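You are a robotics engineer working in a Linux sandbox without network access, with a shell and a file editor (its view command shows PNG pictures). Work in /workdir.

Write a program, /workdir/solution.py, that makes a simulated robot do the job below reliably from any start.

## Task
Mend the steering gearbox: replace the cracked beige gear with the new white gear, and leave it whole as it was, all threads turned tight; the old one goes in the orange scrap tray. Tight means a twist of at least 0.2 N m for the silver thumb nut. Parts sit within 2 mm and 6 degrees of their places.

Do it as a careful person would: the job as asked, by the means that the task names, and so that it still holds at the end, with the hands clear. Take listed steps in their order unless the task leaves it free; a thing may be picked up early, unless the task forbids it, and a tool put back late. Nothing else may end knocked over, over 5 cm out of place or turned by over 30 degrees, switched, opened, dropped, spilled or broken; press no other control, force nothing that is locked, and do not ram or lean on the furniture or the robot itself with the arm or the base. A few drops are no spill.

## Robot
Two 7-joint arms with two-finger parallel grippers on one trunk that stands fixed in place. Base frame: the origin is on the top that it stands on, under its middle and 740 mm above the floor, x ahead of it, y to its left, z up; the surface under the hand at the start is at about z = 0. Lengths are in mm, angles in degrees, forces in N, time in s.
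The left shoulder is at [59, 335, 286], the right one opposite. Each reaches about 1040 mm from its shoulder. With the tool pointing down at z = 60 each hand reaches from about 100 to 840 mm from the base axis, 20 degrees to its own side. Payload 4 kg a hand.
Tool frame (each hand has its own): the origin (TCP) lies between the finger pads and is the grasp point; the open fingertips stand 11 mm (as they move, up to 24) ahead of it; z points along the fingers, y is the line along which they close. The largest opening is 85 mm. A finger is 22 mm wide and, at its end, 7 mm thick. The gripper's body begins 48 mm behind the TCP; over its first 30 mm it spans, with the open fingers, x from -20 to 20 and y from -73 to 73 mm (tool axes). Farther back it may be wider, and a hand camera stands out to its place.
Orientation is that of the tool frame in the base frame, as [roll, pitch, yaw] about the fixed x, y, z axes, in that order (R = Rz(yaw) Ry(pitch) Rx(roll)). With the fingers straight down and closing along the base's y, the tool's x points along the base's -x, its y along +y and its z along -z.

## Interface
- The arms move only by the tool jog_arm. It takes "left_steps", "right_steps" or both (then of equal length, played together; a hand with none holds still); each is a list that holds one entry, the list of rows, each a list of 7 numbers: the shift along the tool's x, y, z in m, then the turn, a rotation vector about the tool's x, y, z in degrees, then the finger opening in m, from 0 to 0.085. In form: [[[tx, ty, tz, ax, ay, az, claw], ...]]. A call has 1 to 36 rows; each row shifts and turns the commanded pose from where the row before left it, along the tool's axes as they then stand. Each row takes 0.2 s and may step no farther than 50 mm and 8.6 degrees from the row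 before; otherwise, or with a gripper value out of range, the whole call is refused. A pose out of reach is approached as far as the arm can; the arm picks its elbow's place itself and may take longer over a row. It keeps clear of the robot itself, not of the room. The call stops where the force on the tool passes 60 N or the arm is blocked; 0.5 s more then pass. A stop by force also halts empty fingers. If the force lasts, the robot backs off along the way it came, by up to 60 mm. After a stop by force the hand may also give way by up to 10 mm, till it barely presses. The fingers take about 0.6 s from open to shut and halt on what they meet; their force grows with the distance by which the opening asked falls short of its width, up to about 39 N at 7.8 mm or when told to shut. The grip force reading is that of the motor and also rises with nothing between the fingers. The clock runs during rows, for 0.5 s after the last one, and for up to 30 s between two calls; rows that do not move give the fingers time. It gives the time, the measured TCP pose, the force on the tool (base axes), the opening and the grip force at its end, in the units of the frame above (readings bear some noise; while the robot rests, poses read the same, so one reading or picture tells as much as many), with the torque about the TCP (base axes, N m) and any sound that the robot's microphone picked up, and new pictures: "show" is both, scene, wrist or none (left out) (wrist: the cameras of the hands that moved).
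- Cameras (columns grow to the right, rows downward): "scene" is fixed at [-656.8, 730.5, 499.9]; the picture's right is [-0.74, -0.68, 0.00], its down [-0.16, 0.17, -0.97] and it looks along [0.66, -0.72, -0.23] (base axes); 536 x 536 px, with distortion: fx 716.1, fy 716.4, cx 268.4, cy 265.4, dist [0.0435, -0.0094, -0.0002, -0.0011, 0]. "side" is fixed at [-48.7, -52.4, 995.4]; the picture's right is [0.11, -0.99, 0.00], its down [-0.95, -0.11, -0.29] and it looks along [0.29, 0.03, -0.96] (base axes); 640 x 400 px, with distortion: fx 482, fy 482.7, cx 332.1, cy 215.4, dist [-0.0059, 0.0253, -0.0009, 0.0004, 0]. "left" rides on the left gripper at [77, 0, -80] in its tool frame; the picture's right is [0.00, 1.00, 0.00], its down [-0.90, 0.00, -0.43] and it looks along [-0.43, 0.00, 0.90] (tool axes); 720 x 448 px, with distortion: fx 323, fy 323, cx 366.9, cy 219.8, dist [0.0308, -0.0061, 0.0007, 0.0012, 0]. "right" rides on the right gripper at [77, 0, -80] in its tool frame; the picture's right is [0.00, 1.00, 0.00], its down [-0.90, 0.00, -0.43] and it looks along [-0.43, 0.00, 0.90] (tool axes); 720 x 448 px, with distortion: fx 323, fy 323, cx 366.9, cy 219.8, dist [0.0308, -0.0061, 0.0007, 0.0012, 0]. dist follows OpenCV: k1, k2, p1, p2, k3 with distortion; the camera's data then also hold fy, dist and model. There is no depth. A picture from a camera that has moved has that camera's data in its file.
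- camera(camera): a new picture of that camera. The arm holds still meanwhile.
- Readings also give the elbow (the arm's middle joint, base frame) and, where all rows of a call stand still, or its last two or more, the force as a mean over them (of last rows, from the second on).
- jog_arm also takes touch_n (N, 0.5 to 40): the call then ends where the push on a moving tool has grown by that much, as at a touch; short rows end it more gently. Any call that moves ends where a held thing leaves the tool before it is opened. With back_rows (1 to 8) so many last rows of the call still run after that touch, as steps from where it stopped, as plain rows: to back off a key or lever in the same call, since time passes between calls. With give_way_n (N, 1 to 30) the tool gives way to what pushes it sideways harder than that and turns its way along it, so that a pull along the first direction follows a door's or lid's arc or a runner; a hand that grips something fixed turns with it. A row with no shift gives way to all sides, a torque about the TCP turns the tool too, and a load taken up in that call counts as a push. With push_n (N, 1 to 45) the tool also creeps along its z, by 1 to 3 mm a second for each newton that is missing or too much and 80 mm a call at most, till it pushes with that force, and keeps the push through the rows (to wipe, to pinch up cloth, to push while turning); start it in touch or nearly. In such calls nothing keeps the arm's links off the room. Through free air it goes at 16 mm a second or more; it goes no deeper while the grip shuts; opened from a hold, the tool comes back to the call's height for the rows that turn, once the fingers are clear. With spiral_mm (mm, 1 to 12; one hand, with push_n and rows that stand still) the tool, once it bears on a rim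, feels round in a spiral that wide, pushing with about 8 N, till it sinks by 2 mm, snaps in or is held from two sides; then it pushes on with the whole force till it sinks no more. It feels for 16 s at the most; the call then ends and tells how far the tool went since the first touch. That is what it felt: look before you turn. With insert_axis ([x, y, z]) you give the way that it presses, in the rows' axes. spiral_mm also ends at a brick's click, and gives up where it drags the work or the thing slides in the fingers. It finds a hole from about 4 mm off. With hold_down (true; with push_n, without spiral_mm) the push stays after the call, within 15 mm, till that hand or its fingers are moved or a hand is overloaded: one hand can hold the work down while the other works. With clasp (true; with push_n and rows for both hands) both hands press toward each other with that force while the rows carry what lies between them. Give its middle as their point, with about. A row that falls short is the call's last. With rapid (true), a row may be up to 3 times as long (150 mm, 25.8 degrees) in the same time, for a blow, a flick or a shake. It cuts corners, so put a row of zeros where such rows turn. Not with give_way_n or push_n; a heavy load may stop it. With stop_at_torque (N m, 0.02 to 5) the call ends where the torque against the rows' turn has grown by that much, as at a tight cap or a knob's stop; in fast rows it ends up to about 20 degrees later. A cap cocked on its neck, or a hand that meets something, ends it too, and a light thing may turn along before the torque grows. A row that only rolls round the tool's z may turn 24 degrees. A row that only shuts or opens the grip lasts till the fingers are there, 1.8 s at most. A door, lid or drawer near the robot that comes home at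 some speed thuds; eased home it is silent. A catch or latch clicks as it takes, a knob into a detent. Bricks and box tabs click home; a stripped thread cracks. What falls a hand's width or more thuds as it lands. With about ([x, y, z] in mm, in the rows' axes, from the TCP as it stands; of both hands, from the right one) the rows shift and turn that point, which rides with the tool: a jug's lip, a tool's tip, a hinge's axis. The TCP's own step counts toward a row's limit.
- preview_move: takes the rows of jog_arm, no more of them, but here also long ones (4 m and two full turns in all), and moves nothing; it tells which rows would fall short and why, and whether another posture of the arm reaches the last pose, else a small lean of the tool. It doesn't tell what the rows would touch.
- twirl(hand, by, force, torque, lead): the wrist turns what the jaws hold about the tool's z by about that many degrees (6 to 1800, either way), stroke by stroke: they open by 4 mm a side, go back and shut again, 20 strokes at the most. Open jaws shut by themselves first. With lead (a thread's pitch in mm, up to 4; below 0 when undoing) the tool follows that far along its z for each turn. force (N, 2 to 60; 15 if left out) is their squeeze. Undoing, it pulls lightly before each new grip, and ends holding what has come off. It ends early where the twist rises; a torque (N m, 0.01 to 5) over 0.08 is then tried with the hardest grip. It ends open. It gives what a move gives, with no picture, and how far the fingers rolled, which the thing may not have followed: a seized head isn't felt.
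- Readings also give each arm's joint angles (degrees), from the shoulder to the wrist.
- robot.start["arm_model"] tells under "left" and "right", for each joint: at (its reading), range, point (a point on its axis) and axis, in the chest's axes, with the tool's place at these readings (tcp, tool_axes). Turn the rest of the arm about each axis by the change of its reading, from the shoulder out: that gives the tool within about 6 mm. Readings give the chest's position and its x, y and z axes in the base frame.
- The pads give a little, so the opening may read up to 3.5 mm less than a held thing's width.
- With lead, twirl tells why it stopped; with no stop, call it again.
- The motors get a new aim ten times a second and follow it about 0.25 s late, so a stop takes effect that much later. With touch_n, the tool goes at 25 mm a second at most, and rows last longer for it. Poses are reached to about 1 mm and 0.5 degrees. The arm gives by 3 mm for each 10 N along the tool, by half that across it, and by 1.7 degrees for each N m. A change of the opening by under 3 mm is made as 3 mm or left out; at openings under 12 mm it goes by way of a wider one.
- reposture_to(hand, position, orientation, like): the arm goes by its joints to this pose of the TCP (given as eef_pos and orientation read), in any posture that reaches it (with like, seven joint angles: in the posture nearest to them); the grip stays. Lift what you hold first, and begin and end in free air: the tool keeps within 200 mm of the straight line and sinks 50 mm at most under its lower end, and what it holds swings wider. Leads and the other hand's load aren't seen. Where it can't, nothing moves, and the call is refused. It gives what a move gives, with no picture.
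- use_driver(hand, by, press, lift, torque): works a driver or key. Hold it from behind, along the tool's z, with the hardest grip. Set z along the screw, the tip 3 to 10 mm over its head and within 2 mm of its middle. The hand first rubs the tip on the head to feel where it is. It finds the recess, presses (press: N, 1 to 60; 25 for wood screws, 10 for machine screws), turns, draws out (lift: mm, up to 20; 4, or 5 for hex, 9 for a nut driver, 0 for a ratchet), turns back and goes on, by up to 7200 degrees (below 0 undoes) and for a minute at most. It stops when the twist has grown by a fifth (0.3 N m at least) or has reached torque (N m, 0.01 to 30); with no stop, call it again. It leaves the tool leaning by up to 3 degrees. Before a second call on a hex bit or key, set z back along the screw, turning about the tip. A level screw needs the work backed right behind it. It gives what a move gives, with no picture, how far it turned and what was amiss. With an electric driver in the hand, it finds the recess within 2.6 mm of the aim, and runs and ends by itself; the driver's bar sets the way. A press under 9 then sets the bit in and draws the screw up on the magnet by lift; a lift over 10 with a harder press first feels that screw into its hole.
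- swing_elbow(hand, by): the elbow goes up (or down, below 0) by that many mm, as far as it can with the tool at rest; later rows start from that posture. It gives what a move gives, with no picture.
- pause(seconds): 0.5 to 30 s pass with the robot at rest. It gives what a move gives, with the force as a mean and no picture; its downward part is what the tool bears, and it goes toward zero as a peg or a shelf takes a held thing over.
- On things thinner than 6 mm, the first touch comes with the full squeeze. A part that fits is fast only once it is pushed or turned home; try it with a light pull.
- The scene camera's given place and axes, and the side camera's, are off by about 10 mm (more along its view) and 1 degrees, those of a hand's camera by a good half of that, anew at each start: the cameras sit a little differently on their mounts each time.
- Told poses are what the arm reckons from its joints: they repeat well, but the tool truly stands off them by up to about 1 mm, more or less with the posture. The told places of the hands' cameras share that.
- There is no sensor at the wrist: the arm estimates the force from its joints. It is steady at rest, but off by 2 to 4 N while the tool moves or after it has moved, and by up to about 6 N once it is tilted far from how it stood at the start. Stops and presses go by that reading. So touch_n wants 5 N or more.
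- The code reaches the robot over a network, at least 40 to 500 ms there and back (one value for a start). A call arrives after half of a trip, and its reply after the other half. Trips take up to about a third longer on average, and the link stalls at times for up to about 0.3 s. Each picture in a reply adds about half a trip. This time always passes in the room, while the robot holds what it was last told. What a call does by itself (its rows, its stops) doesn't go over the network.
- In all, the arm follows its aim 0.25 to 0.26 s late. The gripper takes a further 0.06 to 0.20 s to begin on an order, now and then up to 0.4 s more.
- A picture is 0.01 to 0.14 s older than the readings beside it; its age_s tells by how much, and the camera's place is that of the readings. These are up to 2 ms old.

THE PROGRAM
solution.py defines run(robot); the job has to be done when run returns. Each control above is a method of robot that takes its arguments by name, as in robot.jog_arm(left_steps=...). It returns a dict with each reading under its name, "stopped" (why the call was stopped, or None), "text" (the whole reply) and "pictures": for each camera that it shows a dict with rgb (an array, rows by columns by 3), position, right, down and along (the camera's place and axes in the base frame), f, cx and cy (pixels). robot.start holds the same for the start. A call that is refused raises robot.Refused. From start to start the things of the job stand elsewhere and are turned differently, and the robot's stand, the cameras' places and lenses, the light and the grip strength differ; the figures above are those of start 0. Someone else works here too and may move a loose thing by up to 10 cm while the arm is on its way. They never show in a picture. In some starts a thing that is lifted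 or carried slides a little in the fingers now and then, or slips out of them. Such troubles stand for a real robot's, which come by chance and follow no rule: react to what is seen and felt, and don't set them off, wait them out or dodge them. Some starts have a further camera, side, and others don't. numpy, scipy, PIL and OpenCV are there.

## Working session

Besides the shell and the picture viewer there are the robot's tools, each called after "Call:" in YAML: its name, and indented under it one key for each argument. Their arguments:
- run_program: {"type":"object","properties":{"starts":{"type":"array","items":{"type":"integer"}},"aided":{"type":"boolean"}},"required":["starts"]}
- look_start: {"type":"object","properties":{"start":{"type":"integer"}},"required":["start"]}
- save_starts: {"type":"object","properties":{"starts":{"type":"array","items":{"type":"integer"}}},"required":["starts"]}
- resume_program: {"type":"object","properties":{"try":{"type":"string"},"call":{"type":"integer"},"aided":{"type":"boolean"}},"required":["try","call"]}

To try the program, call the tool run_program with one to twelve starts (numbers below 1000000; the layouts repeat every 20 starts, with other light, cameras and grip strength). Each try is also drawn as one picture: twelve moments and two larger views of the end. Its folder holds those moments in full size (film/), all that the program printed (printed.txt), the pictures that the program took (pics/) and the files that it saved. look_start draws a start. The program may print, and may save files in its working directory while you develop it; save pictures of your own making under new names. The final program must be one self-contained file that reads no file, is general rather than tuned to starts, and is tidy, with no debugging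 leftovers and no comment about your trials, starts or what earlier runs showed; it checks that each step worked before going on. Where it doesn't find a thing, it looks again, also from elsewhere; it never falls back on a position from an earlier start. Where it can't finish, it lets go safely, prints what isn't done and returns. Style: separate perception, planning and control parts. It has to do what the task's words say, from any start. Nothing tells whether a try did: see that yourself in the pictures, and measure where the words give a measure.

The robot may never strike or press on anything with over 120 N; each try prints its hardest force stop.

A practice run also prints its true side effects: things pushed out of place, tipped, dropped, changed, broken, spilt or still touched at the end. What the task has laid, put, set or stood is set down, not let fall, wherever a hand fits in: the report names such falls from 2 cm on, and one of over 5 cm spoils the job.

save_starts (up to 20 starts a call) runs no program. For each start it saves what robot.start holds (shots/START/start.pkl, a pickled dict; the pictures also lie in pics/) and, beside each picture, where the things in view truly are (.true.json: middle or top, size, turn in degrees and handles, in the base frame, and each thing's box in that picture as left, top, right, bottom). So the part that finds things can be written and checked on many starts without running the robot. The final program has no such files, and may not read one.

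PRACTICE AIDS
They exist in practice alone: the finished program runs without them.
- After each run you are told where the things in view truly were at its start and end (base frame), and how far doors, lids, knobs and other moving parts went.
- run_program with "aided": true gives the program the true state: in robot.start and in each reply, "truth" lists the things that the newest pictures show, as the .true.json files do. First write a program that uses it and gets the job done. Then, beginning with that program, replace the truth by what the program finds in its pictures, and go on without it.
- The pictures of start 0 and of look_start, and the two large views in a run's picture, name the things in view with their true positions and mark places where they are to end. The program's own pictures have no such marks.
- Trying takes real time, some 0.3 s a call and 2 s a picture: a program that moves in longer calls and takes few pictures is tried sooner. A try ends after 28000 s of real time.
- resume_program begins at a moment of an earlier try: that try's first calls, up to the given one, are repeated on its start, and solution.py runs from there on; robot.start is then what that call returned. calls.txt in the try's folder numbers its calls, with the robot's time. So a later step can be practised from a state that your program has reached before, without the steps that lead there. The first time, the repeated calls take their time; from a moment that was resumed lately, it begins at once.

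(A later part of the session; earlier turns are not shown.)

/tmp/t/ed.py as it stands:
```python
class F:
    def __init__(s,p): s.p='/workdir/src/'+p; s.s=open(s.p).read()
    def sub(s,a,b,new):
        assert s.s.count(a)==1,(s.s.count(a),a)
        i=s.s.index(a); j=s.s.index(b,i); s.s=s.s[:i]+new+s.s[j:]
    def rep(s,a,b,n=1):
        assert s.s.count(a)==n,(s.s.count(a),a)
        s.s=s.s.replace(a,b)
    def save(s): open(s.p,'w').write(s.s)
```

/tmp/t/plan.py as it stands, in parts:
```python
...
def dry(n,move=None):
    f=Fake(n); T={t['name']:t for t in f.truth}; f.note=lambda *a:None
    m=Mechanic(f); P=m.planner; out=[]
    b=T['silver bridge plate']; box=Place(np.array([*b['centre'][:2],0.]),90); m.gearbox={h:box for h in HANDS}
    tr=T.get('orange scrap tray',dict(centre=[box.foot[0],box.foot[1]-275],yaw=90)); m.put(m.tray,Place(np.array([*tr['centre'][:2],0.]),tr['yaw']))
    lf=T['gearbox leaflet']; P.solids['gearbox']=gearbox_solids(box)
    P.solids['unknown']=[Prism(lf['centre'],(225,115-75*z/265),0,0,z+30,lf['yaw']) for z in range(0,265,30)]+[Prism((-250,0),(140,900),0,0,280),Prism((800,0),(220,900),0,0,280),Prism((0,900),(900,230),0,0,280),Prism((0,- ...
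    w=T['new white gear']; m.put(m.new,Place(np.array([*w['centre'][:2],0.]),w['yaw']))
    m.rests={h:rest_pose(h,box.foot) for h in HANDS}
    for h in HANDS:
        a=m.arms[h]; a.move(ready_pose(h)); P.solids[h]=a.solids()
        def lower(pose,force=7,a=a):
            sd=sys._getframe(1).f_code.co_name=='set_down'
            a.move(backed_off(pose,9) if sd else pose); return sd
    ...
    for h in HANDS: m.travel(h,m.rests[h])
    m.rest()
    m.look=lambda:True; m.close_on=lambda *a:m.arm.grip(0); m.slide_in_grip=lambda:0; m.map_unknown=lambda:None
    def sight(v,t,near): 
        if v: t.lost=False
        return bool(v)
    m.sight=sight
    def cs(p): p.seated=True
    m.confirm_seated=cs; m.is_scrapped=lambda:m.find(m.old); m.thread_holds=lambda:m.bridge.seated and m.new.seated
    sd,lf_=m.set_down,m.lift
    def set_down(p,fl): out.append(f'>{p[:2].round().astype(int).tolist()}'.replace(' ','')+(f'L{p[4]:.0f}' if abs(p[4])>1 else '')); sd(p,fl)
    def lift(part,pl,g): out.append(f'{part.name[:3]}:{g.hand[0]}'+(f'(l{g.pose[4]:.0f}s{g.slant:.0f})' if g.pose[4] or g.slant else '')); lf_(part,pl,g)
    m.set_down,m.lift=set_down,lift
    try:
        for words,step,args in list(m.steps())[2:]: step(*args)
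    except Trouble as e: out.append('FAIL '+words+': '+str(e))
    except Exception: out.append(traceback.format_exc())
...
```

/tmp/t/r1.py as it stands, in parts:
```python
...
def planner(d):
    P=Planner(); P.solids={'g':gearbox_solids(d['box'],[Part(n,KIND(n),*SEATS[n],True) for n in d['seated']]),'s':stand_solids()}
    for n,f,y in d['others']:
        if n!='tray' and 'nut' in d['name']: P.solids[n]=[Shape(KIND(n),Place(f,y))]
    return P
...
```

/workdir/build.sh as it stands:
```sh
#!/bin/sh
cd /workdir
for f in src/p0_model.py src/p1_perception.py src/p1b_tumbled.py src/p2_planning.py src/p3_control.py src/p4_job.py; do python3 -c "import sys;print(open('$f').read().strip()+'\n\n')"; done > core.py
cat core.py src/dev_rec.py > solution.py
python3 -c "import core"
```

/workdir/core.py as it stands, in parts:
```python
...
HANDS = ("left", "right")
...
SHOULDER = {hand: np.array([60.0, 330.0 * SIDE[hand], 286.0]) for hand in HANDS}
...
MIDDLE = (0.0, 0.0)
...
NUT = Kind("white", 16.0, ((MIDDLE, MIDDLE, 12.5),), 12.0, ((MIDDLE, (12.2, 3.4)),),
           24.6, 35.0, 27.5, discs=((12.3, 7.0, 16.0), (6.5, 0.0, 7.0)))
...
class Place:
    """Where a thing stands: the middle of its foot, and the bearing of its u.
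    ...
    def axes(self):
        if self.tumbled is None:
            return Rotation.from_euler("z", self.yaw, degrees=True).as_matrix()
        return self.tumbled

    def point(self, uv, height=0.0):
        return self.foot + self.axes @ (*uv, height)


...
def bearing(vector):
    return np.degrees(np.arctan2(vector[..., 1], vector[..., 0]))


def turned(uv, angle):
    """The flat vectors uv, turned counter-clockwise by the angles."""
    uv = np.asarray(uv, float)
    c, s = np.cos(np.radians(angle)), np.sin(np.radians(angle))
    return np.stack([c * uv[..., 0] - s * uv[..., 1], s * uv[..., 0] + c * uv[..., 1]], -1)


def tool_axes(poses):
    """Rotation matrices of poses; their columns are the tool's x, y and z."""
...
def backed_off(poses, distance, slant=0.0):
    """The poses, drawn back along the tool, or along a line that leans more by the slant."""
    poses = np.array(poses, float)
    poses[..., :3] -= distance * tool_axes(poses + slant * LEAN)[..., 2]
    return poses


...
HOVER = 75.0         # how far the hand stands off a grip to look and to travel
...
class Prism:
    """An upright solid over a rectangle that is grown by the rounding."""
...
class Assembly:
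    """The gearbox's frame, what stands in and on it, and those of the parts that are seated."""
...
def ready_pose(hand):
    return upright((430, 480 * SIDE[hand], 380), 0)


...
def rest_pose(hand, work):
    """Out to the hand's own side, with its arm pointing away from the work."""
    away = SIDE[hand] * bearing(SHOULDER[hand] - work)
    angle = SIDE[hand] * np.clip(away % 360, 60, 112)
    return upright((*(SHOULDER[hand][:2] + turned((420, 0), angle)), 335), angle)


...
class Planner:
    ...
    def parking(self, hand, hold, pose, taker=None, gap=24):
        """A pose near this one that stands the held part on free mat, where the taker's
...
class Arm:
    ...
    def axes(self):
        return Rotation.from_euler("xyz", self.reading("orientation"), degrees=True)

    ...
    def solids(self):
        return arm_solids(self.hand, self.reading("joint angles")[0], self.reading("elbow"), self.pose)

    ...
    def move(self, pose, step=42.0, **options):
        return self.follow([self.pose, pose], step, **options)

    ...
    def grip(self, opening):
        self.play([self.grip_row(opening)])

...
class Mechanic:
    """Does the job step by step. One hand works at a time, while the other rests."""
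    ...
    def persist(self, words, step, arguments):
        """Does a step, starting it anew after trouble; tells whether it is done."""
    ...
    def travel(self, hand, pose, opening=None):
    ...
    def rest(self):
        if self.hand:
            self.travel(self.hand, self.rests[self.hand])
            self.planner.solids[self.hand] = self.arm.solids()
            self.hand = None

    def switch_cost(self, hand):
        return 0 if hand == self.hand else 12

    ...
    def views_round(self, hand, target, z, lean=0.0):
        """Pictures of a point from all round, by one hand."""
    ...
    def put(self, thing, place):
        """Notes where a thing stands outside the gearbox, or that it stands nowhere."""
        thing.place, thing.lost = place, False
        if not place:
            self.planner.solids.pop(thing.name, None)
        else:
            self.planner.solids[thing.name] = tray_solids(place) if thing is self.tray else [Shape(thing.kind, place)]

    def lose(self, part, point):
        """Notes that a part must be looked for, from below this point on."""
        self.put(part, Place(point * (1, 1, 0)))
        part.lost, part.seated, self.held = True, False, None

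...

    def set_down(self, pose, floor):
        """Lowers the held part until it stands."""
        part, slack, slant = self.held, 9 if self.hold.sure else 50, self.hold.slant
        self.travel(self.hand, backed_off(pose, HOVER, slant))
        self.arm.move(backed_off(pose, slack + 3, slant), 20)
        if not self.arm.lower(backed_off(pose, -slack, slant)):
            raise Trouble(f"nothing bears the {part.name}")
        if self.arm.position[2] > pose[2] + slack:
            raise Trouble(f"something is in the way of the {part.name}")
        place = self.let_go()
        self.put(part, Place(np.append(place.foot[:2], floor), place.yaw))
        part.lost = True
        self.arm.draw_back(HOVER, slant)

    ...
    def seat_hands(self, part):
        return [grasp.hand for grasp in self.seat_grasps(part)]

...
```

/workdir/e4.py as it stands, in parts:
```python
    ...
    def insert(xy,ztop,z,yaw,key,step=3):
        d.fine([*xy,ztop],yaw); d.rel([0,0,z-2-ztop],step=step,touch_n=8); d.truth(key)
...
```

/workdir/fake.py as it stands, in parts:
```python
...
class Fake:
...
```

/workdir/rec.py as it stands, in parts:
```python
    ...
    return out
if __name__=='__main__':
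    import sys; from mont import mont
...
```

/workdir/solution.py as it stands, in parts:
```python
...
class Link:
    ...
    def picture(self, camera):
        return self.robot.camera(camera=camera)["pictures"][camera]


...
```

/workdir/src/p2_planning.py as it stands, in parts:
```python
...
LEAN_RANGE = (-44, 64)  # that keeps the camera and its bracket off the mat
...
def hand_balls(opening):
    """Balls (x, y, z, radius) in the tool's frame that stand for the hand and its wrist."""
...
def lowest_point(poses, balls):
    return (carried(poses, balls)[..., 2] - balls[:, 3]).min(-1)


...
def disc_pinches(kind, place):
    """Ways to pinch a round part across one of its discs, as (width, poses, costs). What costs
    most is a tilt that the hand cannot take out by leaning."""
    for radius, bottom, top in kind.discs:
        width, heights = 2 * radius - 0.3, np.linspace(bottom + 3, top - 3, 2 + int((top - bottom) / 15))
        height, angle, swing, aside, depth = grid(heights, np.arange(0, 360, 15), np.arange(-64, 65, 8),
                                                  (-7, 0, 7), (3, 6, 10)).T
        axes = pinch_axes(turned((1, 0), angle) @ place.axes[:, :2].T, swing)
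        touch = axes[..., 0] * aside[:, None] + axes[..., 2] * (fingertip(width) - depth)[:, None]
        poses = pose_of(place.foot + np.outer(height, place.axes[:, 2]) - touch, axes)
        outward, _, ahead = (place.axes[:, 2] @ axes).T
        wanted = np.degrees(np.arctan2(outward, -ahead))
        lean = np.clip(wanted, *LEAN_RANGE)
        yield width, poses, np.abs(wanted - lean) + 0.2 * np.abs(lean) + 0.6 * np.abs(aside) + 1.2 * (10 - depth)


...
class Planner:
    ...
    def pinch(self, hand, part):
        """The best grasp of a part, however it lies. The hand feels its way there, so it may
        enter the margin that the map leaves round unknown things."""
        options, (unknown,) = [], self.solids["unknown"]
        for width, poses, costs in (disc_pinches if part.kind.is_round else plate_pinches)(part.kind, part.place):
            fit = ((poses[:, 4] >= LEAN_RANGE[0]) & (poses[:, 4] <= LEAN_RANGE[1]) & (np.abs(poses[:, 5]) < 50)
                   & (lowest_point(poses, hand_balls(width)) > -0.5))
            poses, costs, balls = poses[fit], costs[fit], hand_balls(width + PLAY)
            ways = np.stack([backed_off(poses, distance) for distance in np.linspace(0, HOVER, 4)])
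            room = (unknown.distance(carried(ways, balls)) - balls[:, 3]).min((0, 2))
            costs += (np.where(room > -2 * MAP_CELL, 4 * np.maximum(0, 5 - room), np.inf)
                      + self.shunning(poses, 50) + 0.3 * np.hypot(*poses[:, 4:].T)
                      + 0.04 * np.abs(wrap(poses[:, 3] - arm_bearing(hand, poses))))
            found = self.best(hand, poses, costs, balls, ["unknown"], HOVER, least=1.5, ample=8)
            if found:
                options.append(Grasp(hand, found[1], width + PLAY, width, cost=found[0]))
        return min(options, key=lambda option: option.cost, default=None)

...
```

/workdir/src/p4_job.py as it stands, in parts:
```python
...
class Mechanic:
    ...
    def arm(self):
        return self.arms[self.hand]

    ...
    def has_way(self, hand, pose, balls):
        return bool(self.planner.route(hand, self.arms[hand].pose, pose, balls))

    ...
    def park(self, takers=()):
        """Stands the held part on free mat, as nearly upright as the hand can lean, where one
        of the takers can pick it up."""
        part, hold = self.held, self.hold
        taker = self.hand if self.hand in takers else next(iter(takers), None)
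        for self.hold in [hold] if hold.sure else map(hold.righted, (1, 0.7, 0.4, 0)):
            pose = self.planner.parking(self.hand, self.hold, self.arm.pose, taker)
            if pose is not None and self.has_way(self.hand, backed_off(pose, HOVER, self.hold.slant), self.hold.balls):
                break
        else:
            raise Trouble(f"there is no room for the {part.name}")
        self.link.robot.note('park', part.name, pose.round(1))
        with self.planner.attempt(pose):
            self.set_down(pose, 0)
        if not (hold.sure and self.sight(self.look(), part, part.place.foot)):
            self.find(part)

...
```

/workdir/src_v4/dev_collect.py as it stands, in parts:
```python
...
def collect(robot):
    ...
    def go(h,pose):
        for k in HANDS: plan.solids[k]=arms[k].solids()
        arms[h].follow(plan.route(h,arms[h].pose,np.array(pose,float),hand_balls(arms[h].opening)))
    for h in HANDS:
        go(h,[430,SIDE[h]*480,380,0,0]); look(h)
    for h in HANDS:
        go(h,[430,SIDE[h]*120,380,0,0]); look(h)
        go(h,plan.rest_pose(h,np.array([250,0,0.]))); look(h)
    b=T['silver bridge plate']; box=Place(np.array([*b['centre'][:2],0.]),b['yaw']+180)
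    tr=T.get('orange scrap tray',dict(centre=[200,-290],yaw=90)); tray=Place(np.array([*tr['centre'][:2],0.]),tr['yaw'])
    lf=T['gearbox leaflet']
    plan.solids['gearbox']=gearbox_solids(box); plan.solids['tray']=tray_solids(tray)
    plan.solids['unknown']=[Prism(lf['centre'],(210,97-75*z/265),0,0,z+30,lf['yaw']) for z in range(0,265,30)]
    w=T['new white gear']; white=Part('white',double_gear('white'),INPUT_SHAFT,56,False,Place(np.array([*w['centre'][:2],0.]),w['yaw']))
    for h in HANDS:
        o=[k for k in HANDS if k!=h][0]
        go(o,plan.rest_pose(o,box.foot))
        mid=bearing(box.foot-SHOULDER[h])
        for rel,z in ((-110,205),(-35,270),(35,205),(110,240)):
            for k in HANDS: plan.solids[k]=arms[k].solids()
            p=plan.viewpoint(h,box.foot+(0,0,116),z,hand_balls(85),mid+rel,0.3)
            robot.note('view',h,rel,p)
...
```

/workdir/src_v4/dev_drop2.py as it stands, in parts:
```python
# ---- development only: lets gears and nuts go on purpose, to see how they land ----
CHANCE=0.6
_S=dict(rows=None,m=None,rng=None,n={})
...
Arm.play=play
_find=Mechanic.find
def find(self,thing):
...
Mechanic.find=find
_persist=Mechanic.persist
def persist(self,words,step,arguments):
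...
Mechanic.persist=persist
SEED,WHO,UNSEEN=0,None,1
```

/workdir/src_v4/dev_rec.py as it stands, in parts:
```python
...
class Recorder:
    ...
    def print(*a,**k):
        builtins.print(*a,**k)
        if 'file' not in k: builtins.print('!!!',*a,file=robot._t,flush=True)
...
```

```bash
cd /tmp/t; cat > e.py <<'E'
from ed import F
f=F('p4_job.py')
f.rep("""        for self.hold in [hold] if hold.sure else map(hold.righted, (1, 0.7, 0.4, 0)):
            pose = self.planner.parking(self.hand, self.hold, self.arm.pose, taker)
            if pose is not None and self.has_way(self.hand, backed_off(pose, HOVER, self.hold.slant), self.hold.balls):
                break
""","""        for way in [hold] if hold.sure else map(hold.righted, (1, 0.7, 0.4, 0)):
            pose = self.planner.parking(self.hand, way, self.arm.pose, taker)
            if pose is not None and self.has_way(self.hand, backed_off(pose, HOVER, way.slant), way.balls):
                self.hold = way
                break
""")
f.save()
E
python3 e.py; cd /workdir; ./build.sh; cd /tmp/t
sed -i "s/P.solids\['gearbox'\]=gearbox_solids(box)/P.solids['gearbox']=[Assembly(box,m.things)]/; s/m.is_scrapped=lambda:m.find(m.old); /core.lies_in_tray=lambda *a:True; m.sight_lying=lambda p,n:(setattr(p,'lost',False),True)[1]; /; s/Pool(4)/Pool(2)/" plan.py
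export OMP_NUM_THREADS=1; time python3 plan.py $(seq 0 19) | cut -c1-330
```

```text
0 nut:r >[160,180] nut:r >[280,240] nut:r >[380,-440] bri:r >[353,-528] red:r >[240,180] blu:r >[460,-440] cra:r >[221,-260]L-14 new:r blu:r red:r bri:r nut:r nut:r nut:r t=774 32s
1 new:r(l-11s0) >[161,-99]L-11 nut:l >[360,480] nut:l >[420,520] nut:l >[240,-140] bri:l >[307,552] red:l >[180,-200] blu:l >[280,-220] cra:l >[300,10] new:l blu:l red:l bri:l nut:l nut:l nut:l t=825 21s
2 nut:l >[380,420] nut:l >[440,380] nut:l >[180,-100] bri:l >[327,492] red:l >[260,-160] blu:l >[160,-180] cra:l >[287,7] new:r(l0s-15) blu:l red:l bri:l nut:l nut:l nut:l t=800 17s
3 nut:r >[260,300] nut:r >[440,-240] nut:r >[400,-300] bri:r >[435,-380] red:r >[260,-20] blu:r >[280,100] cra:r >[151,-136]L-7 new:r blu:r red:r bri:r nut:r nut:r nut:r t=893 11s
4 nut:r >[440,-560] nut:r >[200,100] nut:r >[380,-480] bri:r >[116,146] red:r >[260,160] blu:r >[240,260] cra:r >[300,-576] new:l blu:r red:r bri:r nut:r nut:r nut:r t=828 20s
5 nut:l >[340,480] nut:l >[160,-100] nut:l >[240,-140] bri:l >[308,-207] red:l >[160,-180] blu:l >[440,20] cra:l >[300,10] new:l blu:l red:l bri:l nut:l nut:l nut:l t=766 13s
6 nut:r >[200,260] nut:r >[220,320] nut:r >[400,-320] bri:r >[394,-424] red:r >[260,-60] blu:r >[360,-500] cra:r >[154,-183]L-14 new:r blu:r red:r bri:r nut:r nut:r nut:r t=766 9s
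7 nut:r >[280,180] nut:r >[220,260] nut:r >[380,-420] bri:r >[312,273] red:r >[340,-500] blu:r >[440,-480] cra:r >[220,-258]L-14 new:r blu:r red:r bri:r nut:r nut:r nut:r t=788 41s
8 nut:r >[240,300] nut:r >[400,-300] nut:r >[420,-380] bri:r >[394,-464] red:r >[240,-20] blu:r >[260,200] cra:r >[151,-136]L-7 new:r blu:r red:r bri:r nut:r nut:r nut:r t=900 9s
9 new:r(l17s0) >[119,178]L17 nut:r >[200,220] nut:r >[400,-280] nut:r >[420,-360] bri:r >[394,-444] red:r >[340,-520] blu:r >[480,-300] cra:r >[221,-260]L-14 new:r blu:r red:r bri:r nut:r nut:r nut:r t=797 27s
10 nut:l >[320,540] nut:l >[340,480] nut:l >[160,-100] bri:l >[256,-186] red:l >[140,-180] blu:l >[200,-260] cra:l >[300,10] new:l blu:l red:l bri:l nut:l nut:l nut:l t=766 13s
11 new:r(l32s0) >[216,274]L32 nut:r >[180,220] nut:r >[440,-240] nut:r >[400,-320] bri:r >[394,-424] red:r >[340,-500] blu:r >[240,180] cra:r >[138,-129]L-7 new:r blu:r red:r bri:r nut:r nut:r nut:r t=811 17s
12 nut:r >[160,180] nut:r >[260,220] nut:r >[400,-280] bri:r >[435,-360] red:r >[200,260] blu:r >[380,-440] cra:r >[221,-260]L-14 new:r blu:r red:r bri:r nut:r nut:r nut:r t=752 19s
13 nut:r >[280,240] nut:r >[240,300] nut:r >[440,-240] bri:r >[415,-340] red:r >[380,-420] blu:r >[280,160] cra:r >[151,-136]L-7 new:r blu:r red:r bri:r nut:r nut:r nut:r t=907 37s
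14 nut:r >[200,200] nut:r >[400,-300] nut:r >[420,-380] bri:r >[394,-464] red:r >[320,-540] blu:r >[120,140] cra:r >[221,-260]L-14 new:r blu:r red:r bri:r nut:r nut:r nut:r t=771 21s
15 nut:r >[160,180] nut:r >[260,180] nut:r >[400,-340] bri:r >[434,-424] red:r >[340,-500] blu:r >[440,-540] cra:r >[221,-260]L-14 new:r blu:r red:r bri:r nut:r nut:r nut:r t=769 13s
16 nut:r >[180,180] nut:r >[260,180] nut:r >[400,-280] bri:r >[234,264] red:r >[400,-360] blu:r >[460,-240] cra:r >[221,-260]L-14 new:r blu:r red:r bri:r nut:r nut:r nut:r t=751 11s
17 nut:r >[140,180] nut:r >[300,240] nut:r >[380,-460] bri:r >[228,313] red:r >[320,-540] blu:r >[440,-520] cra:r >[221,-260]L-14 new:r blu:r red:r bri:r nut:r nut:r nut:r t=764 9s
18 nut:r >[200,100] nut:r >[260,160] nut:r >[120,140] bri:r >[204,254] red:r >[300,240] blu:r >[360,-120] cra:r >[300,-576] new:r blu:r red:r bri:r nut:r nut:r nut:r t=771 10s
19 nut:r >[160,180] nut:r >[240,180] nut:r >[400,-340] bri:r >[214,264] red:r >[380,-420] blu:r >[340,-520] cra:r >[221,-260]L-14 new:r blu:r red:r bri:r nut:r nut:r nut:r t=770 14s
real	3m7.553s
user	6m2.098s
sys	0m0.956s
```

```bash
cd /tmp/t; cat > plan2.py <<'E'
"""righting of tumbled round parts, with toy physics"""
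import sys,time,traceback; sys.path.insert(0,'/workdir')
from core import *
import core
from fake import Fake
def settle(kind,mid,axis):
    t=np.degrees(np.arccos(np.clip(axis[2],-1,1))); az=bearing(axis)
    table={16:((28,0),(70,50),(120,90),(999,180)),20:((72,0),(100,90),(999,180)),34:((62,0),(150,128),(999,180))}[int(kind.height)]
    t=next(v for lim,v in table if t<lim)
    A=Rotation.from_euler('yz',(t,az),degrees=True).as_matrix()
    pts=np.vstack([np.insert(turned((r,0),np.arange(0,360,10)),2,h,axis=1) for r,b,tp in kind.discs for h in (b,tp)])@A.T
    foot=mid-A[:,2]*kind.height/2; foot[2]=-pts[:,2].min()
    return Place(foot,az,A if t else None),t
def dry(n,seed):
    rng=np.random.default_rng(seed*100+n)
    f=Fake(n); T={t['name']:t for t in f.truth}; out=[]
    def note(*a):
        if a[0] in('pinch',): out.append(f'{a[1][0]}w{a[3]:.0f}L{a[2][4]:.0f}T{a[2][5]:.0f}c{a[4]}')
        if a[0]=='park': out.append(f'>L{a[2][4]:.0f}')
    f.note=note
    m=Mechanic(f); P=m.planner
    b=T['silver bridge plate']; box=Place(np.array([*b['centre'][:2],0.]),90); m.gearbox={h:box for h in HANDS}
    tr=T.get('orange scrap tray',dict(centre=[box.foot[0],box.foot[1]-275],yaw=90)); m.put(m.tray,Place(np.array([*tr['centre'][:2],0.]),tr['yaw']))
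    lf=T['gearbox leaflet']; P.solids['gearbox']=[Assembly(box,m.things)]
    class U:
        S=[Prism(lf['centre'],(225,115-75*z/265),0,0,z+30,lf['yaw']) for z in range(0,265,30)]+[Prism((-250,0),(140,900),0,0,280),Prism((800,0),(220,900),0,0,280),Prism((0,900),(900,230),0,0,280),Prism((0,-900),(900,230),0,0,280)]
        def distance(s,p): return np.min([q.distance(p) for q in s.S],axis=0)
    P.solids['unknown']=[U()]
    w=T['new white gear']; m.put(m.new,Place(np.array([*w['centre'][:2],0.]),w['yaw']))
    m.rests={h:rest_pose(h,box.foot) for h in HANDS}
    for h in HANDS:
        a=m.arms[h]; a.move(ready_pose(h)); P.solids[h]=a.solids()
        def lower(pose,force=7,a=a):
            sd=sys._getframe(1).f_code.co_name=='set_down'
            a.move(backed_off(pose,9 if m.hold.sure else 50,m.hold.slant) if sd else pose); return sd
        a.lower=lower; a.reposture=lambda p,a=a:(out.append('REPOST'),a.move(p))
    for h in HANDS: m.travel(h,m.rests[h])
    m.rest()
    m.look=lambda:True; m.close_on=lambda *a:m.arm.grip(0); m.slide_in_grip=lambda:0; m.map_unknown=lambda:None
    part=[m.nuts[0],m.nuts[0],m.red,m.blue][seed%4]; part.seated=False; k=part.kind
    if k is not NUT:
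        for q in (*m.nuts,m.bridge,m.red): q.seated=False
    while True:
        t=rng.choice({16:(50,90,180),20:(180,),34:(128,)}[int(k.height)]); A=Rotation.from_euler('yz',(t,rng.uniform(0,360)),degrees=True).as_matrix()
        pl,t=settle(k,box.foot+np.append(rng.normal(0,130,2),0),A[:,2])
        if P.distance(pl.point(MIDDLE,k.height/2)[None],HANDS)[0]>k.radius: break
    S=dict(pl=pl); out.append(f'{part.name[:3]} {pl.foot[:2].round().astype(int).tolist()} gap{P.distance(pl.point(MIDDLE,k.height/2)[None],HANDS)[0]-k.radius:.0f} t{t}')
    m.lose(part,pl.foot)
    def ln(p,point,z):
        for hand in sorted(m.gearbox,key=lambda h:np.linalg.norm(point-SHOULDER[h])+25*m.switch_cost(h)):
            if len(m.views_round(hand,point,z,-14))>=3: return 2,S['pl']
        out.append('NOVIEW'); return 0,None
    m.locate_near=ln; m.look_round=lambda:[]; core.likely_spots=lambda *a:[]
    def sight(v,t,near): m.put(t,S['pl']); return True
    m.sight=sight; lg=m.let_go
    def let_go():
        R=tool_axes(m.arm.pose); ax=R@m.hold.axes[:,2]; mid=m.arm.pose[:3]+R@m.hold.foot+ax*k.height/2
        S['pl'],t=settle(k,mid,ax); out.append(f'({np.degrees(np.arccos(np.clip(ax[2],-1,1))):.0f})t{t}'); return lg()
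    m.let_go=let_go; hands=m.seat_hands(m.red); msgs=[]
    core.print=lambda s:out.append('['+s.split(': ',1)[1][:28]+']'); core.TRIES=5
    try: ok=m.persist('x',m.fetch,(part,hands))
    except Exception: ok=False; out.append(traceback.format_exc())
    return ('ok ' if ok else 'FAIL ')+' '.join(out)
def one(a):
    t=time.time(); return f'{a} {dry(*a)} {time.time()-t:.0f}s'
if __name__=='__main__':
    from multiprocessing import Pool
    for r in Pool(2).imap(one,eval(sys.argv[1])): print(r,flush=True)
E
export OMP_NUM_THREADS=1; time timeout 560 python3 plan2.py "[(n,s) for s in range(4) for n in (0,1,2,3,4,6,11)]" | cut -c1-300
```

```text
(0, 0) ok nut [283, -1] gap20 t180 rw13L-0T-0c146 >L64 (116)t90 lw24L-32T-0c27 >L56 (2)t0 18s
(1, 0) ok nut [335, 118] gap23 t90 lw13L0T-0c52 >L64 (26)t0 4s
(2, 0) ok nut [246, -132] gap77 t180 rw24L-40T0c114 >L64 (76)t90 rw24L-32T-0c27 >L56 (2)t0 9s
(3, 0) ok nut [86, 105] gap3 t50 rw24L-7T-33c118 >L32 (0)t0 8s
(4, 0) ok nut [51, -172] gap94 t180 rw24L-40T0c114 >L64 (76)t90 rw24L-16T-0c29 >L64 (10)t0 9s
(6, 0) ok nut [34, 135] gap47 t50 rw24L8T0c26 >L-40 (2)t0 8s
(11, 0) ok nut [78, 104] gap6 t50 rw24L15T-23c45 >L60 (2)t0 9s
(0, 1) ok nut [302, 56] gap1 t180 lw13L-0T0c200 >L64 (116)t90 lw24L8T-0c57 >L64 (34)t50 lw24L8T-0c18 >L56 (2)t0 19s
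(1, 1) ok nut [382, 377] gap15 t50 lw24L-0T33c41 >L40 (0)t0 5s
(2, 1) ok nut [431, 49] gap42 t90 lw24L-32T-0c29 >L56 (2)t0 3s
(3, 1) ok nut [233, -29] gap46 t90 rw24L-32T-0c26 >L56 (2)t0 7s
(4, 1) ok nut [219, -316] gap17 t180 lw24L56T-0c134 >L-44 (80)t90 rw24L-32T-0c39 >L56 (2)t0 10s
(6, 1) ok nut [206, 61] gap2 t90 lw24L-8T15c47 >L64 (18)t0 6s
(11, 1) ok nut [32, 130] gap55 t90 rw24L-8T-0c45 >L45 (37)t50 lw24L8T-12c27 >L-40 (1)t0 26s
(0, 2) ok red [20, -114] gap38 t128 lw56L-8T-12c89 >L64 (57)t0 11s
(1, 2) ok red [301, 460] gap18 t128 lw56L-31T-14c57 >L64 (33)t0 7s
(2, 2) ok red [395, 373] gap57 t128 rw56L-32T-0c80 >L64 (32)t0 10s
(3, 2) ok red [26, 415] gap25 t128 lw56L-39T15c61 >L64 (25)t0 10s
(4, 2) ok red [335, -20] gap31 t128 rw56L-39T15c55 >L64 (25)t0 6s
(6, 2) ok red [129, 275] gap24 t128 lw56L-31T-14c65 >L64 (33)t0 11s
(11, 2) ok red [237, -180] gap27 t128 rw56L-38T-45c70 >L64 (26)t0 11s
(0, 3) ok blu [78, -22] gap3 t180 rw56L32T0c132 >L-44 (104)t180 rw56L-40T0c103 >L64 (76)t90 lw56L-32T-0c22 >L56 (2)t0 33s
(1, 3) ok blu [90, 46] gap23 t180 lw56L-40T0c102 >L64 (76)t90 rw56L-38T-19c28 >L48 (2)t0 12s
(2, 3) ok blu [215, -126] gap68 t180 rw56L-40T-0c102 >L64 (76)t90 rw56L-32T-0c23 >L56 (2)t0 14s
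(3, 3) ok blu [-1, 274] gap5 t180 rw56L32T0c153 >L-44 (104)t180 rw56L-40T0c103 >L64 (76)t90 rw56L-31T18c23 >L56 (2)t0 45s
(4, 3) ok blu [391, -461] gap11 t180 rw56L-32T-0c110 >L64 (84)t90 rw56L-15T-16c32 >L64 (10)t0 18s
(6, 3) ok blu [320, 275] gap13 t180 lw56L-40T-0c103 >L64 (76)t90 lw56L0T-0c41 >L64 (26)t0 15s
(11, 3) ok blu [244, 43] gap15 t180 lw56L-0T-0c137 >L64 (116)t180 rw56L-40T0c101 >L64 (76)t90 rw56L-8T15c38 >L64 (18)t0 29s
real	3m19.349s
user	5m47.540s
sys	0m20.959s
```

```bash
cd /tmp/t; cat > e.py <<'E'
from ed import F
f=F('p2_planning.py')
f.rep("np.arange(-64, 65, 8),","np.arange(-55, 56, 11),")
f.rep("fit = ((poses[:, 4] >= LEAN_RANGE[0]) & (poses[:, 4] <= LEAN_RANGE[1]) & (np.abs(poses[:, 5]) < 50)\n                   & (lowest_point(poses, hand_balls(width)) > -0.5))",
      "fit = ((poses[:, 4] > LEAN_RANGE[0] - 1) & (np.hypot(*poses[:, 4:].T) < 56)\n                   & (lowest_point(poses, hand_balls(width)) > -0.5))")
f.save()
f=F('dev_drop2.py')
f.sub("_find=Mechanic.find","_persist=",'''_locate=locate
def locate(got,kind,near,box,distance):
    m=_S['m']; c,p=_locate(got,kind,near,box,distance)
    if not m: return c,p
    thing=[t for t in m.things if t.kind is kind]; thing=([t for t in thing if t.lost] or thing)[0]; R=m.link.robot
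    word={'nut':'thumb nut','red':'red','blue':'blue','cracked':'cracked','new':'new white','bridge':'bridge'}[thing.name.split()[0]]
    R.note('TRUE',[(t.get('centre'),t.get('tilt')) for t in R._last if word in t['name']])
    _pickle.dump(dict(name=thing.name,views=[(dict(v.picture,rgb=cv2.imencode('.png',v.picture['rgb'])[1]),v.mount.error,v.given_place) for v in got],near=near,gearbox=(box.foot,box.yaw),
        truth=R._truth,last=R._last,seated=[t.name for t in m.things if t.seated],others=[(t.name,t.place.foot,t.place.yaw) for t in m.things if t.place and t is not thing]),open(f'round{R._n}.pkl','wb'))
    return c,p
''')
f.rep("CHANCE=0.6","CHANCE=0.5")
f.rep("SEED,WHO,UNSEEN=0,None,1","SEED,WHO,UNSEEN=0,None,1")
f.save()
E
python3 e.py; cd /workdir; ./build.sh && cat src/dev_drop2.py >> solution.py; python3 -c "import solution"
```

```text
(no output)
```

Call:
run_program:
  starts: [40,43,44,47]
  aided: true

```text
start 40: the program ran to its end; ended at 2174 s after 860 calls; force stops 0; side effects: none; picture: runs/019_start40/film.png
truly, at the start (base frame, mm): new white gear middle [186.0, 266.0, 10.0], turned 3.0 degrees; blue middle gear middle [200.0, -17.0, 76.0], turned -90.0 degrees; red output gear middle [200.0, -54.0, 93.0], turned -90.0 degrees; silver bridge plate middle [200.0, -15.0, 96.0], turned -90.0 degrees; silver thumb nut middle [168.0, 62.0, 108.0], turned -90.0 degrees; silver thumb nut middle [232.0, 62.0, 108.0], turned -90.0 degrees; silver thumb nut middle [200.0, -94.0, 108.0], turned -90.0 degrees; cracked beige gear middle [200.0, 21.0, 66.0], turned -90.0 degrees; scrap top [200.0, -290.0, 4.0], turned -90.0 degrees; gearbox leaflet middle [451.0, -83.0, 133.0], turned -82.0 degrees; motor pinion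 middle [200.0, 58.0, 61.0], turned to 0.0 degrees (shut 0.0, open 360.0); orange scrap tray middle [200.0, -290.0, 15.0], turned -90.0 degrees
truly, at the end (base frame, mm): new white gear middle [200.0, 20.0, 66.0], turned 7.0 degrees; blue middle gear middle [200.0, -17.0, 76.0], turned -76.0 degrees; red output gear middle [200.0, -54.0, 93.0], turned -27.0 degrees; silver bridge plate middle [200.0, -14.0, 96.0], turned -90.0 degrees; silver thumb nut middle [168.0, 62.0, 108.0], turned -133.0 degrees; silver thumb nut middle [232.0, 62.0, 108.0], turned -1.0 degrees; silver thumb nut middle [200.0, -94.0, 108.0], turned -162.0 degrees; cracked beige gear middle [218.0, -263.0, 14.0], turned -124.0 degrees; scrap top [200.0, -290.0, 4.0], turned -90.0 degrees
truly, parts that move: motor pinion turns from 0 (shut) to 360 (open) degrees: 0 at the start, 0 to 0 on the way, 0 at the end
Trying to take off the nut 2: dropped on purpose
Trying to take off the nut 2: the fingers shut to 24.4 mm, not 12.7
Trying to take off the nut 2: the fingers shut to 0.0 mm, not 12.7
Trying to take off the blue gear: dropped on purpose
Trying to put the cracked gear in the tray: the right hand falls short
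Backing off: the right hand falls short
Trying to fit the new gear: dropped on purpose
Trying to fit the red gear: dropped on purpose
Trying to screw nut 3 tight: dropped on purpose
Trying to screw nut 2 tight: dropped on purpose
Trying to screw nut 2 tight: the nut 2 has fallen onto its seat
Trying to screw nut 1 tight: dropped on purpose
The gearbox is mended.

start 43: the program ran to its end; ended at 1994 s after 1000 calls; force stops 0; side effects: none; picture: runs/019_start43/film.png
truly, at the start (base frame, mm): new white gear middle [256.0, 215.0, 10.0], turned -92.0 degrees; blue middle gear middle [150.0, 133.0, 76.0], turned -90.0 degrees; red output gear middle [150.0, 96.0, 93.0], turned -90.0 degrees; silver bridge plate middle [150.0, 135.0, 96.0], turned -90.0 degrees; silver thumb nut middle [118.0, 212.0, 108.0], turned -90.0 degrees; silver thumb nut middle [182.0, 212.0, 108.0], turned -90.0 degrees; silver thumb nut middle [150.0, 56.0, 108.0], turned -90.0 degrees; cracked beige gear middle [150.0, 171.0, 66.0], turned -90.0 degrees; scrap top [150.0, -140.0, 4.0], turned -90.0 degrees; gearbox leaflet middle [471.0, 113.0, 133.0], turned -90.0 degrees; motor pinion middle [150.0, 208.0, 61.0], turned to 0.0 degrees (shut 0.0, open 360.0)
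truly, at the end (base frame, mm): new white gear middle [150.0, 171.0, 66.0], turned -159.0 degrees; blue middle gear middle [150.0, 134.0, 76.0], turned -103.0 degrees; red output gear middle [150.0, 96.0, 93.0], turned -71.0 degrees; silver bridge plate middle [149.0, 135.0, 96.0], turned -90.0 degrees; silver thumb nut middle [118.0, 212.0, 108.0], turned -106.0 degrees; silver thumb nut middle [182.0, 212.0, 108.0], turned 51.0 degrees; silver thumb nut middle [150.0, 56.0, 108.0], turned 151.0 degrees; cracked beige gear middle [150.0, -134.0, 14.0], turned 100.0 degrees; scrap top [150.0, -140.0, 4.0], turned -90.0 degrees
truly, parts that move: motor pinion turns from 0 (shut) to 360 (open) degrees: 0 at the start, 0 to 0 on the way, 0 at the end
Trying to take off the nut 1: dropped on purpose
Trying to take off the nut 2: dropped on purpose
Trying to take off the nut 2: the fingers shut to 24.9 mm, not 12.7
Trying to take off the nut 3: dropped on purpose
Trying to take off the red gear: dropped on purpose
Trying to put the cracked gear in the tray: dropped on purpose
Trying to fit the blue gear: dropped on purpose
Trying to screw nut 3 tight: dropped on purpose
Trying to screw nut 1 tight: dropped on purpose
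The gearbox is mended.

start 44: the program ran to its end; ended at 2335 s after 960 calls; force stops 0; side effects: none; picture: runs/019_start44/film.png
truly, at the start (base frame, mm): new white gear middle [185.0, -172.0, 10.0], turned -178.0 degrees; blue middle gear middle [300.0, -317.0, 76.0], turned -90.0 degrees; red output gear middle [300.0, -354.0, 93.0], turned -90.0 degrees; silver bridge plate middle [300.0, -315.0, 96.0], turned -90.0 degrees; silver thumb nut middle [268.0, -238.0, 108.0], turned -90.0 degrees; silver thumb nut middle [332.0, -238.0, 108.0], turned -90.0 degrees; silver thumb nut middle [300.0, -394.0, 108.0], turned -90.0 degrees; cracked beige gear middle [300.0, -279.0, 66.0], turned -90.0 degrees; scrap top [300.0, -590.0, 4.0], turned -90.0 degrees; gearbox leaflet middle [516.0, -208.0, 133.0], turned -84.0 degrees; orange scrap tray middle [300.0, -590.0, 15.0], turned -90.0 degrees; motor pinion middle [300.0, -242.0, 61.0], turned to 0.0 degrees (shut 0.0, open 360.0)
truly, at the end (base frame, mm): new white gear middle [300.0, -280.0, 66.0], turned 157.0 degrees; blue middle gear middle [300.0, -317.0, 76.0], turned 26.0 degrees; red output gear middle [300.0, -354.0, 93.0], turned -83.0 degrees; silver bridge plate middle [300.0, -315.0, 96.0], turned -90.0 degrees; silver thumb nut middle [268.0, -238.0, 108.0], turned 89.0 degrees; silver thumb nut middle [332.0, -238.0, 108.0], turned -134.0 degrees; silver thumb nut middle [300.0, -394.0, 108.0], turned 161.0 degrees; cracked beige gear middle [299.0, -591.0, 14.0], turned 69.0 degrees; scrap top [300.0, -590.0, 4.0], turned -90.0 degrees
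truly, parts that move: motor pinion turns from 0 (shut) to 360 (open) degrees: 0 at the start, 0 to 8.2 on the way, 8.2 at the end
Trying to take off the nut 2: dropped on purpose
Trying to take off the nut 2: the fingers met something on their way down
Trying to take off the nut 2: the fingers met something on their way down
Trying to take off the nut 2: the fingers met something on their way down
Trying to take off the nut 2: the fingers met something on their way down
Trying to take off the nut 2: the right hand stopped in row 5 (right hand): the held thing left the tool; the commanded pose is now the measured one
Trying to take off the bridge: the right hand stopped in row 7 (right hand): the held thing left the tool; the commanded pose is now the measured one
Trying to take off the bridge: the bridge has fallen onto its seat
Trying to fit the new gear: the right hand falls short
Trying to fit the blue gear: dropped on purpose
Trying to screw nut 3 tight: dropped on purpose
The gearbox is mended.

start 47: the program ran to its end; ended at 1677 s after 764 calls; force stops 0; side effects: none; picture: runs/019_start47/film.png
truly, at the start (base frame, mm): new white gear middle [173.0, 184.0, 10.0], turned 11.0 degrees; blue middle gear middle [200.0, -17.0, 76.0], turned -90.0 degrees; red output gear middle [200.0, -54.0, 93.0], turned -90.0 degrees; silver bridge plate middle [200.0, -15.0, 96.0], turned -90.0 degrees; silver thumb nut middle [168.0, 62.0, 108.0], turned -90.0 degrees; silver thumb nut middle [232.0, 62.0, 108.0], turned -90.0 degrees; silver thumb nut middle [200.0, -94.0, 108.0], turned -90.0 degrees; cracked beige gear middle [200.0, 21.0, 66.0], turned -90.0 degrees; scrap top [200.0, -290.0, 4.0], turned -90.0 degrees; gearbox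 leaflet middle [495.0, -93.0, 133.0], turned -105.0 degrees; motor pinion middle [200.0, 58.0, 61.0], turned to 0.0 degrees (shut 0.0, open 360.0); orange scrap tray middle [200.0, -290.0, 15.0], turned -90.0 degrees
truly, at the end (base frame, mm): new white gear middle [200.0, 21.0, 66.0], turned 53.0 degrees; blue middle gear middle [200.0, -17.0, 76.0], turned -137.0 degrees; red output gear middle [200.0, -54.0, 93.0], turned 110.0 degrees; silver bridge plate middle [200.0, -15.0, 96.0], turned -90.0 degrees; silver thumb nut middle [168.0, 62.0, 108.0], turned 89.0 degrees; silver thumb nut middle [232.0, 62.0, 108.0], turned 113.0 degrees; silver thumb nut middle [200.0, -94.0, 108.0], turned 168.0 degrees; cracked beige gear middle [216.0, -264.0, 14.0], turned -159.0 degrees; scrap top [200.0, -290.0, 4.0], turned -90.0 degrees
truly, parts that move: motor pinion turns from 0 (shut) to 360 (open) degrees: 0 at the start, -22.8 to 0 on the way, -14.3 at the end
Trying to take off the red gear: dropped on purpose
Trying to put the cracked gear in the tray: dropped on purpose
Trying to put the cracked gear in the tray: the cracked gear has fallen onto its seat
Trying to fit the blue gear: dropped on purpose
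Trying to fit the red gear: dropped on purpose
Trying to fit the red gear: the left hand stopped in row 7 (left hand): the held thing left the tool; the commanded pose is now the measured one
Trying to screw nut 3 tight: dropped on purpose
Trying to screw nut 1 tight: dropped on purpose
The gearbox is mended.
```

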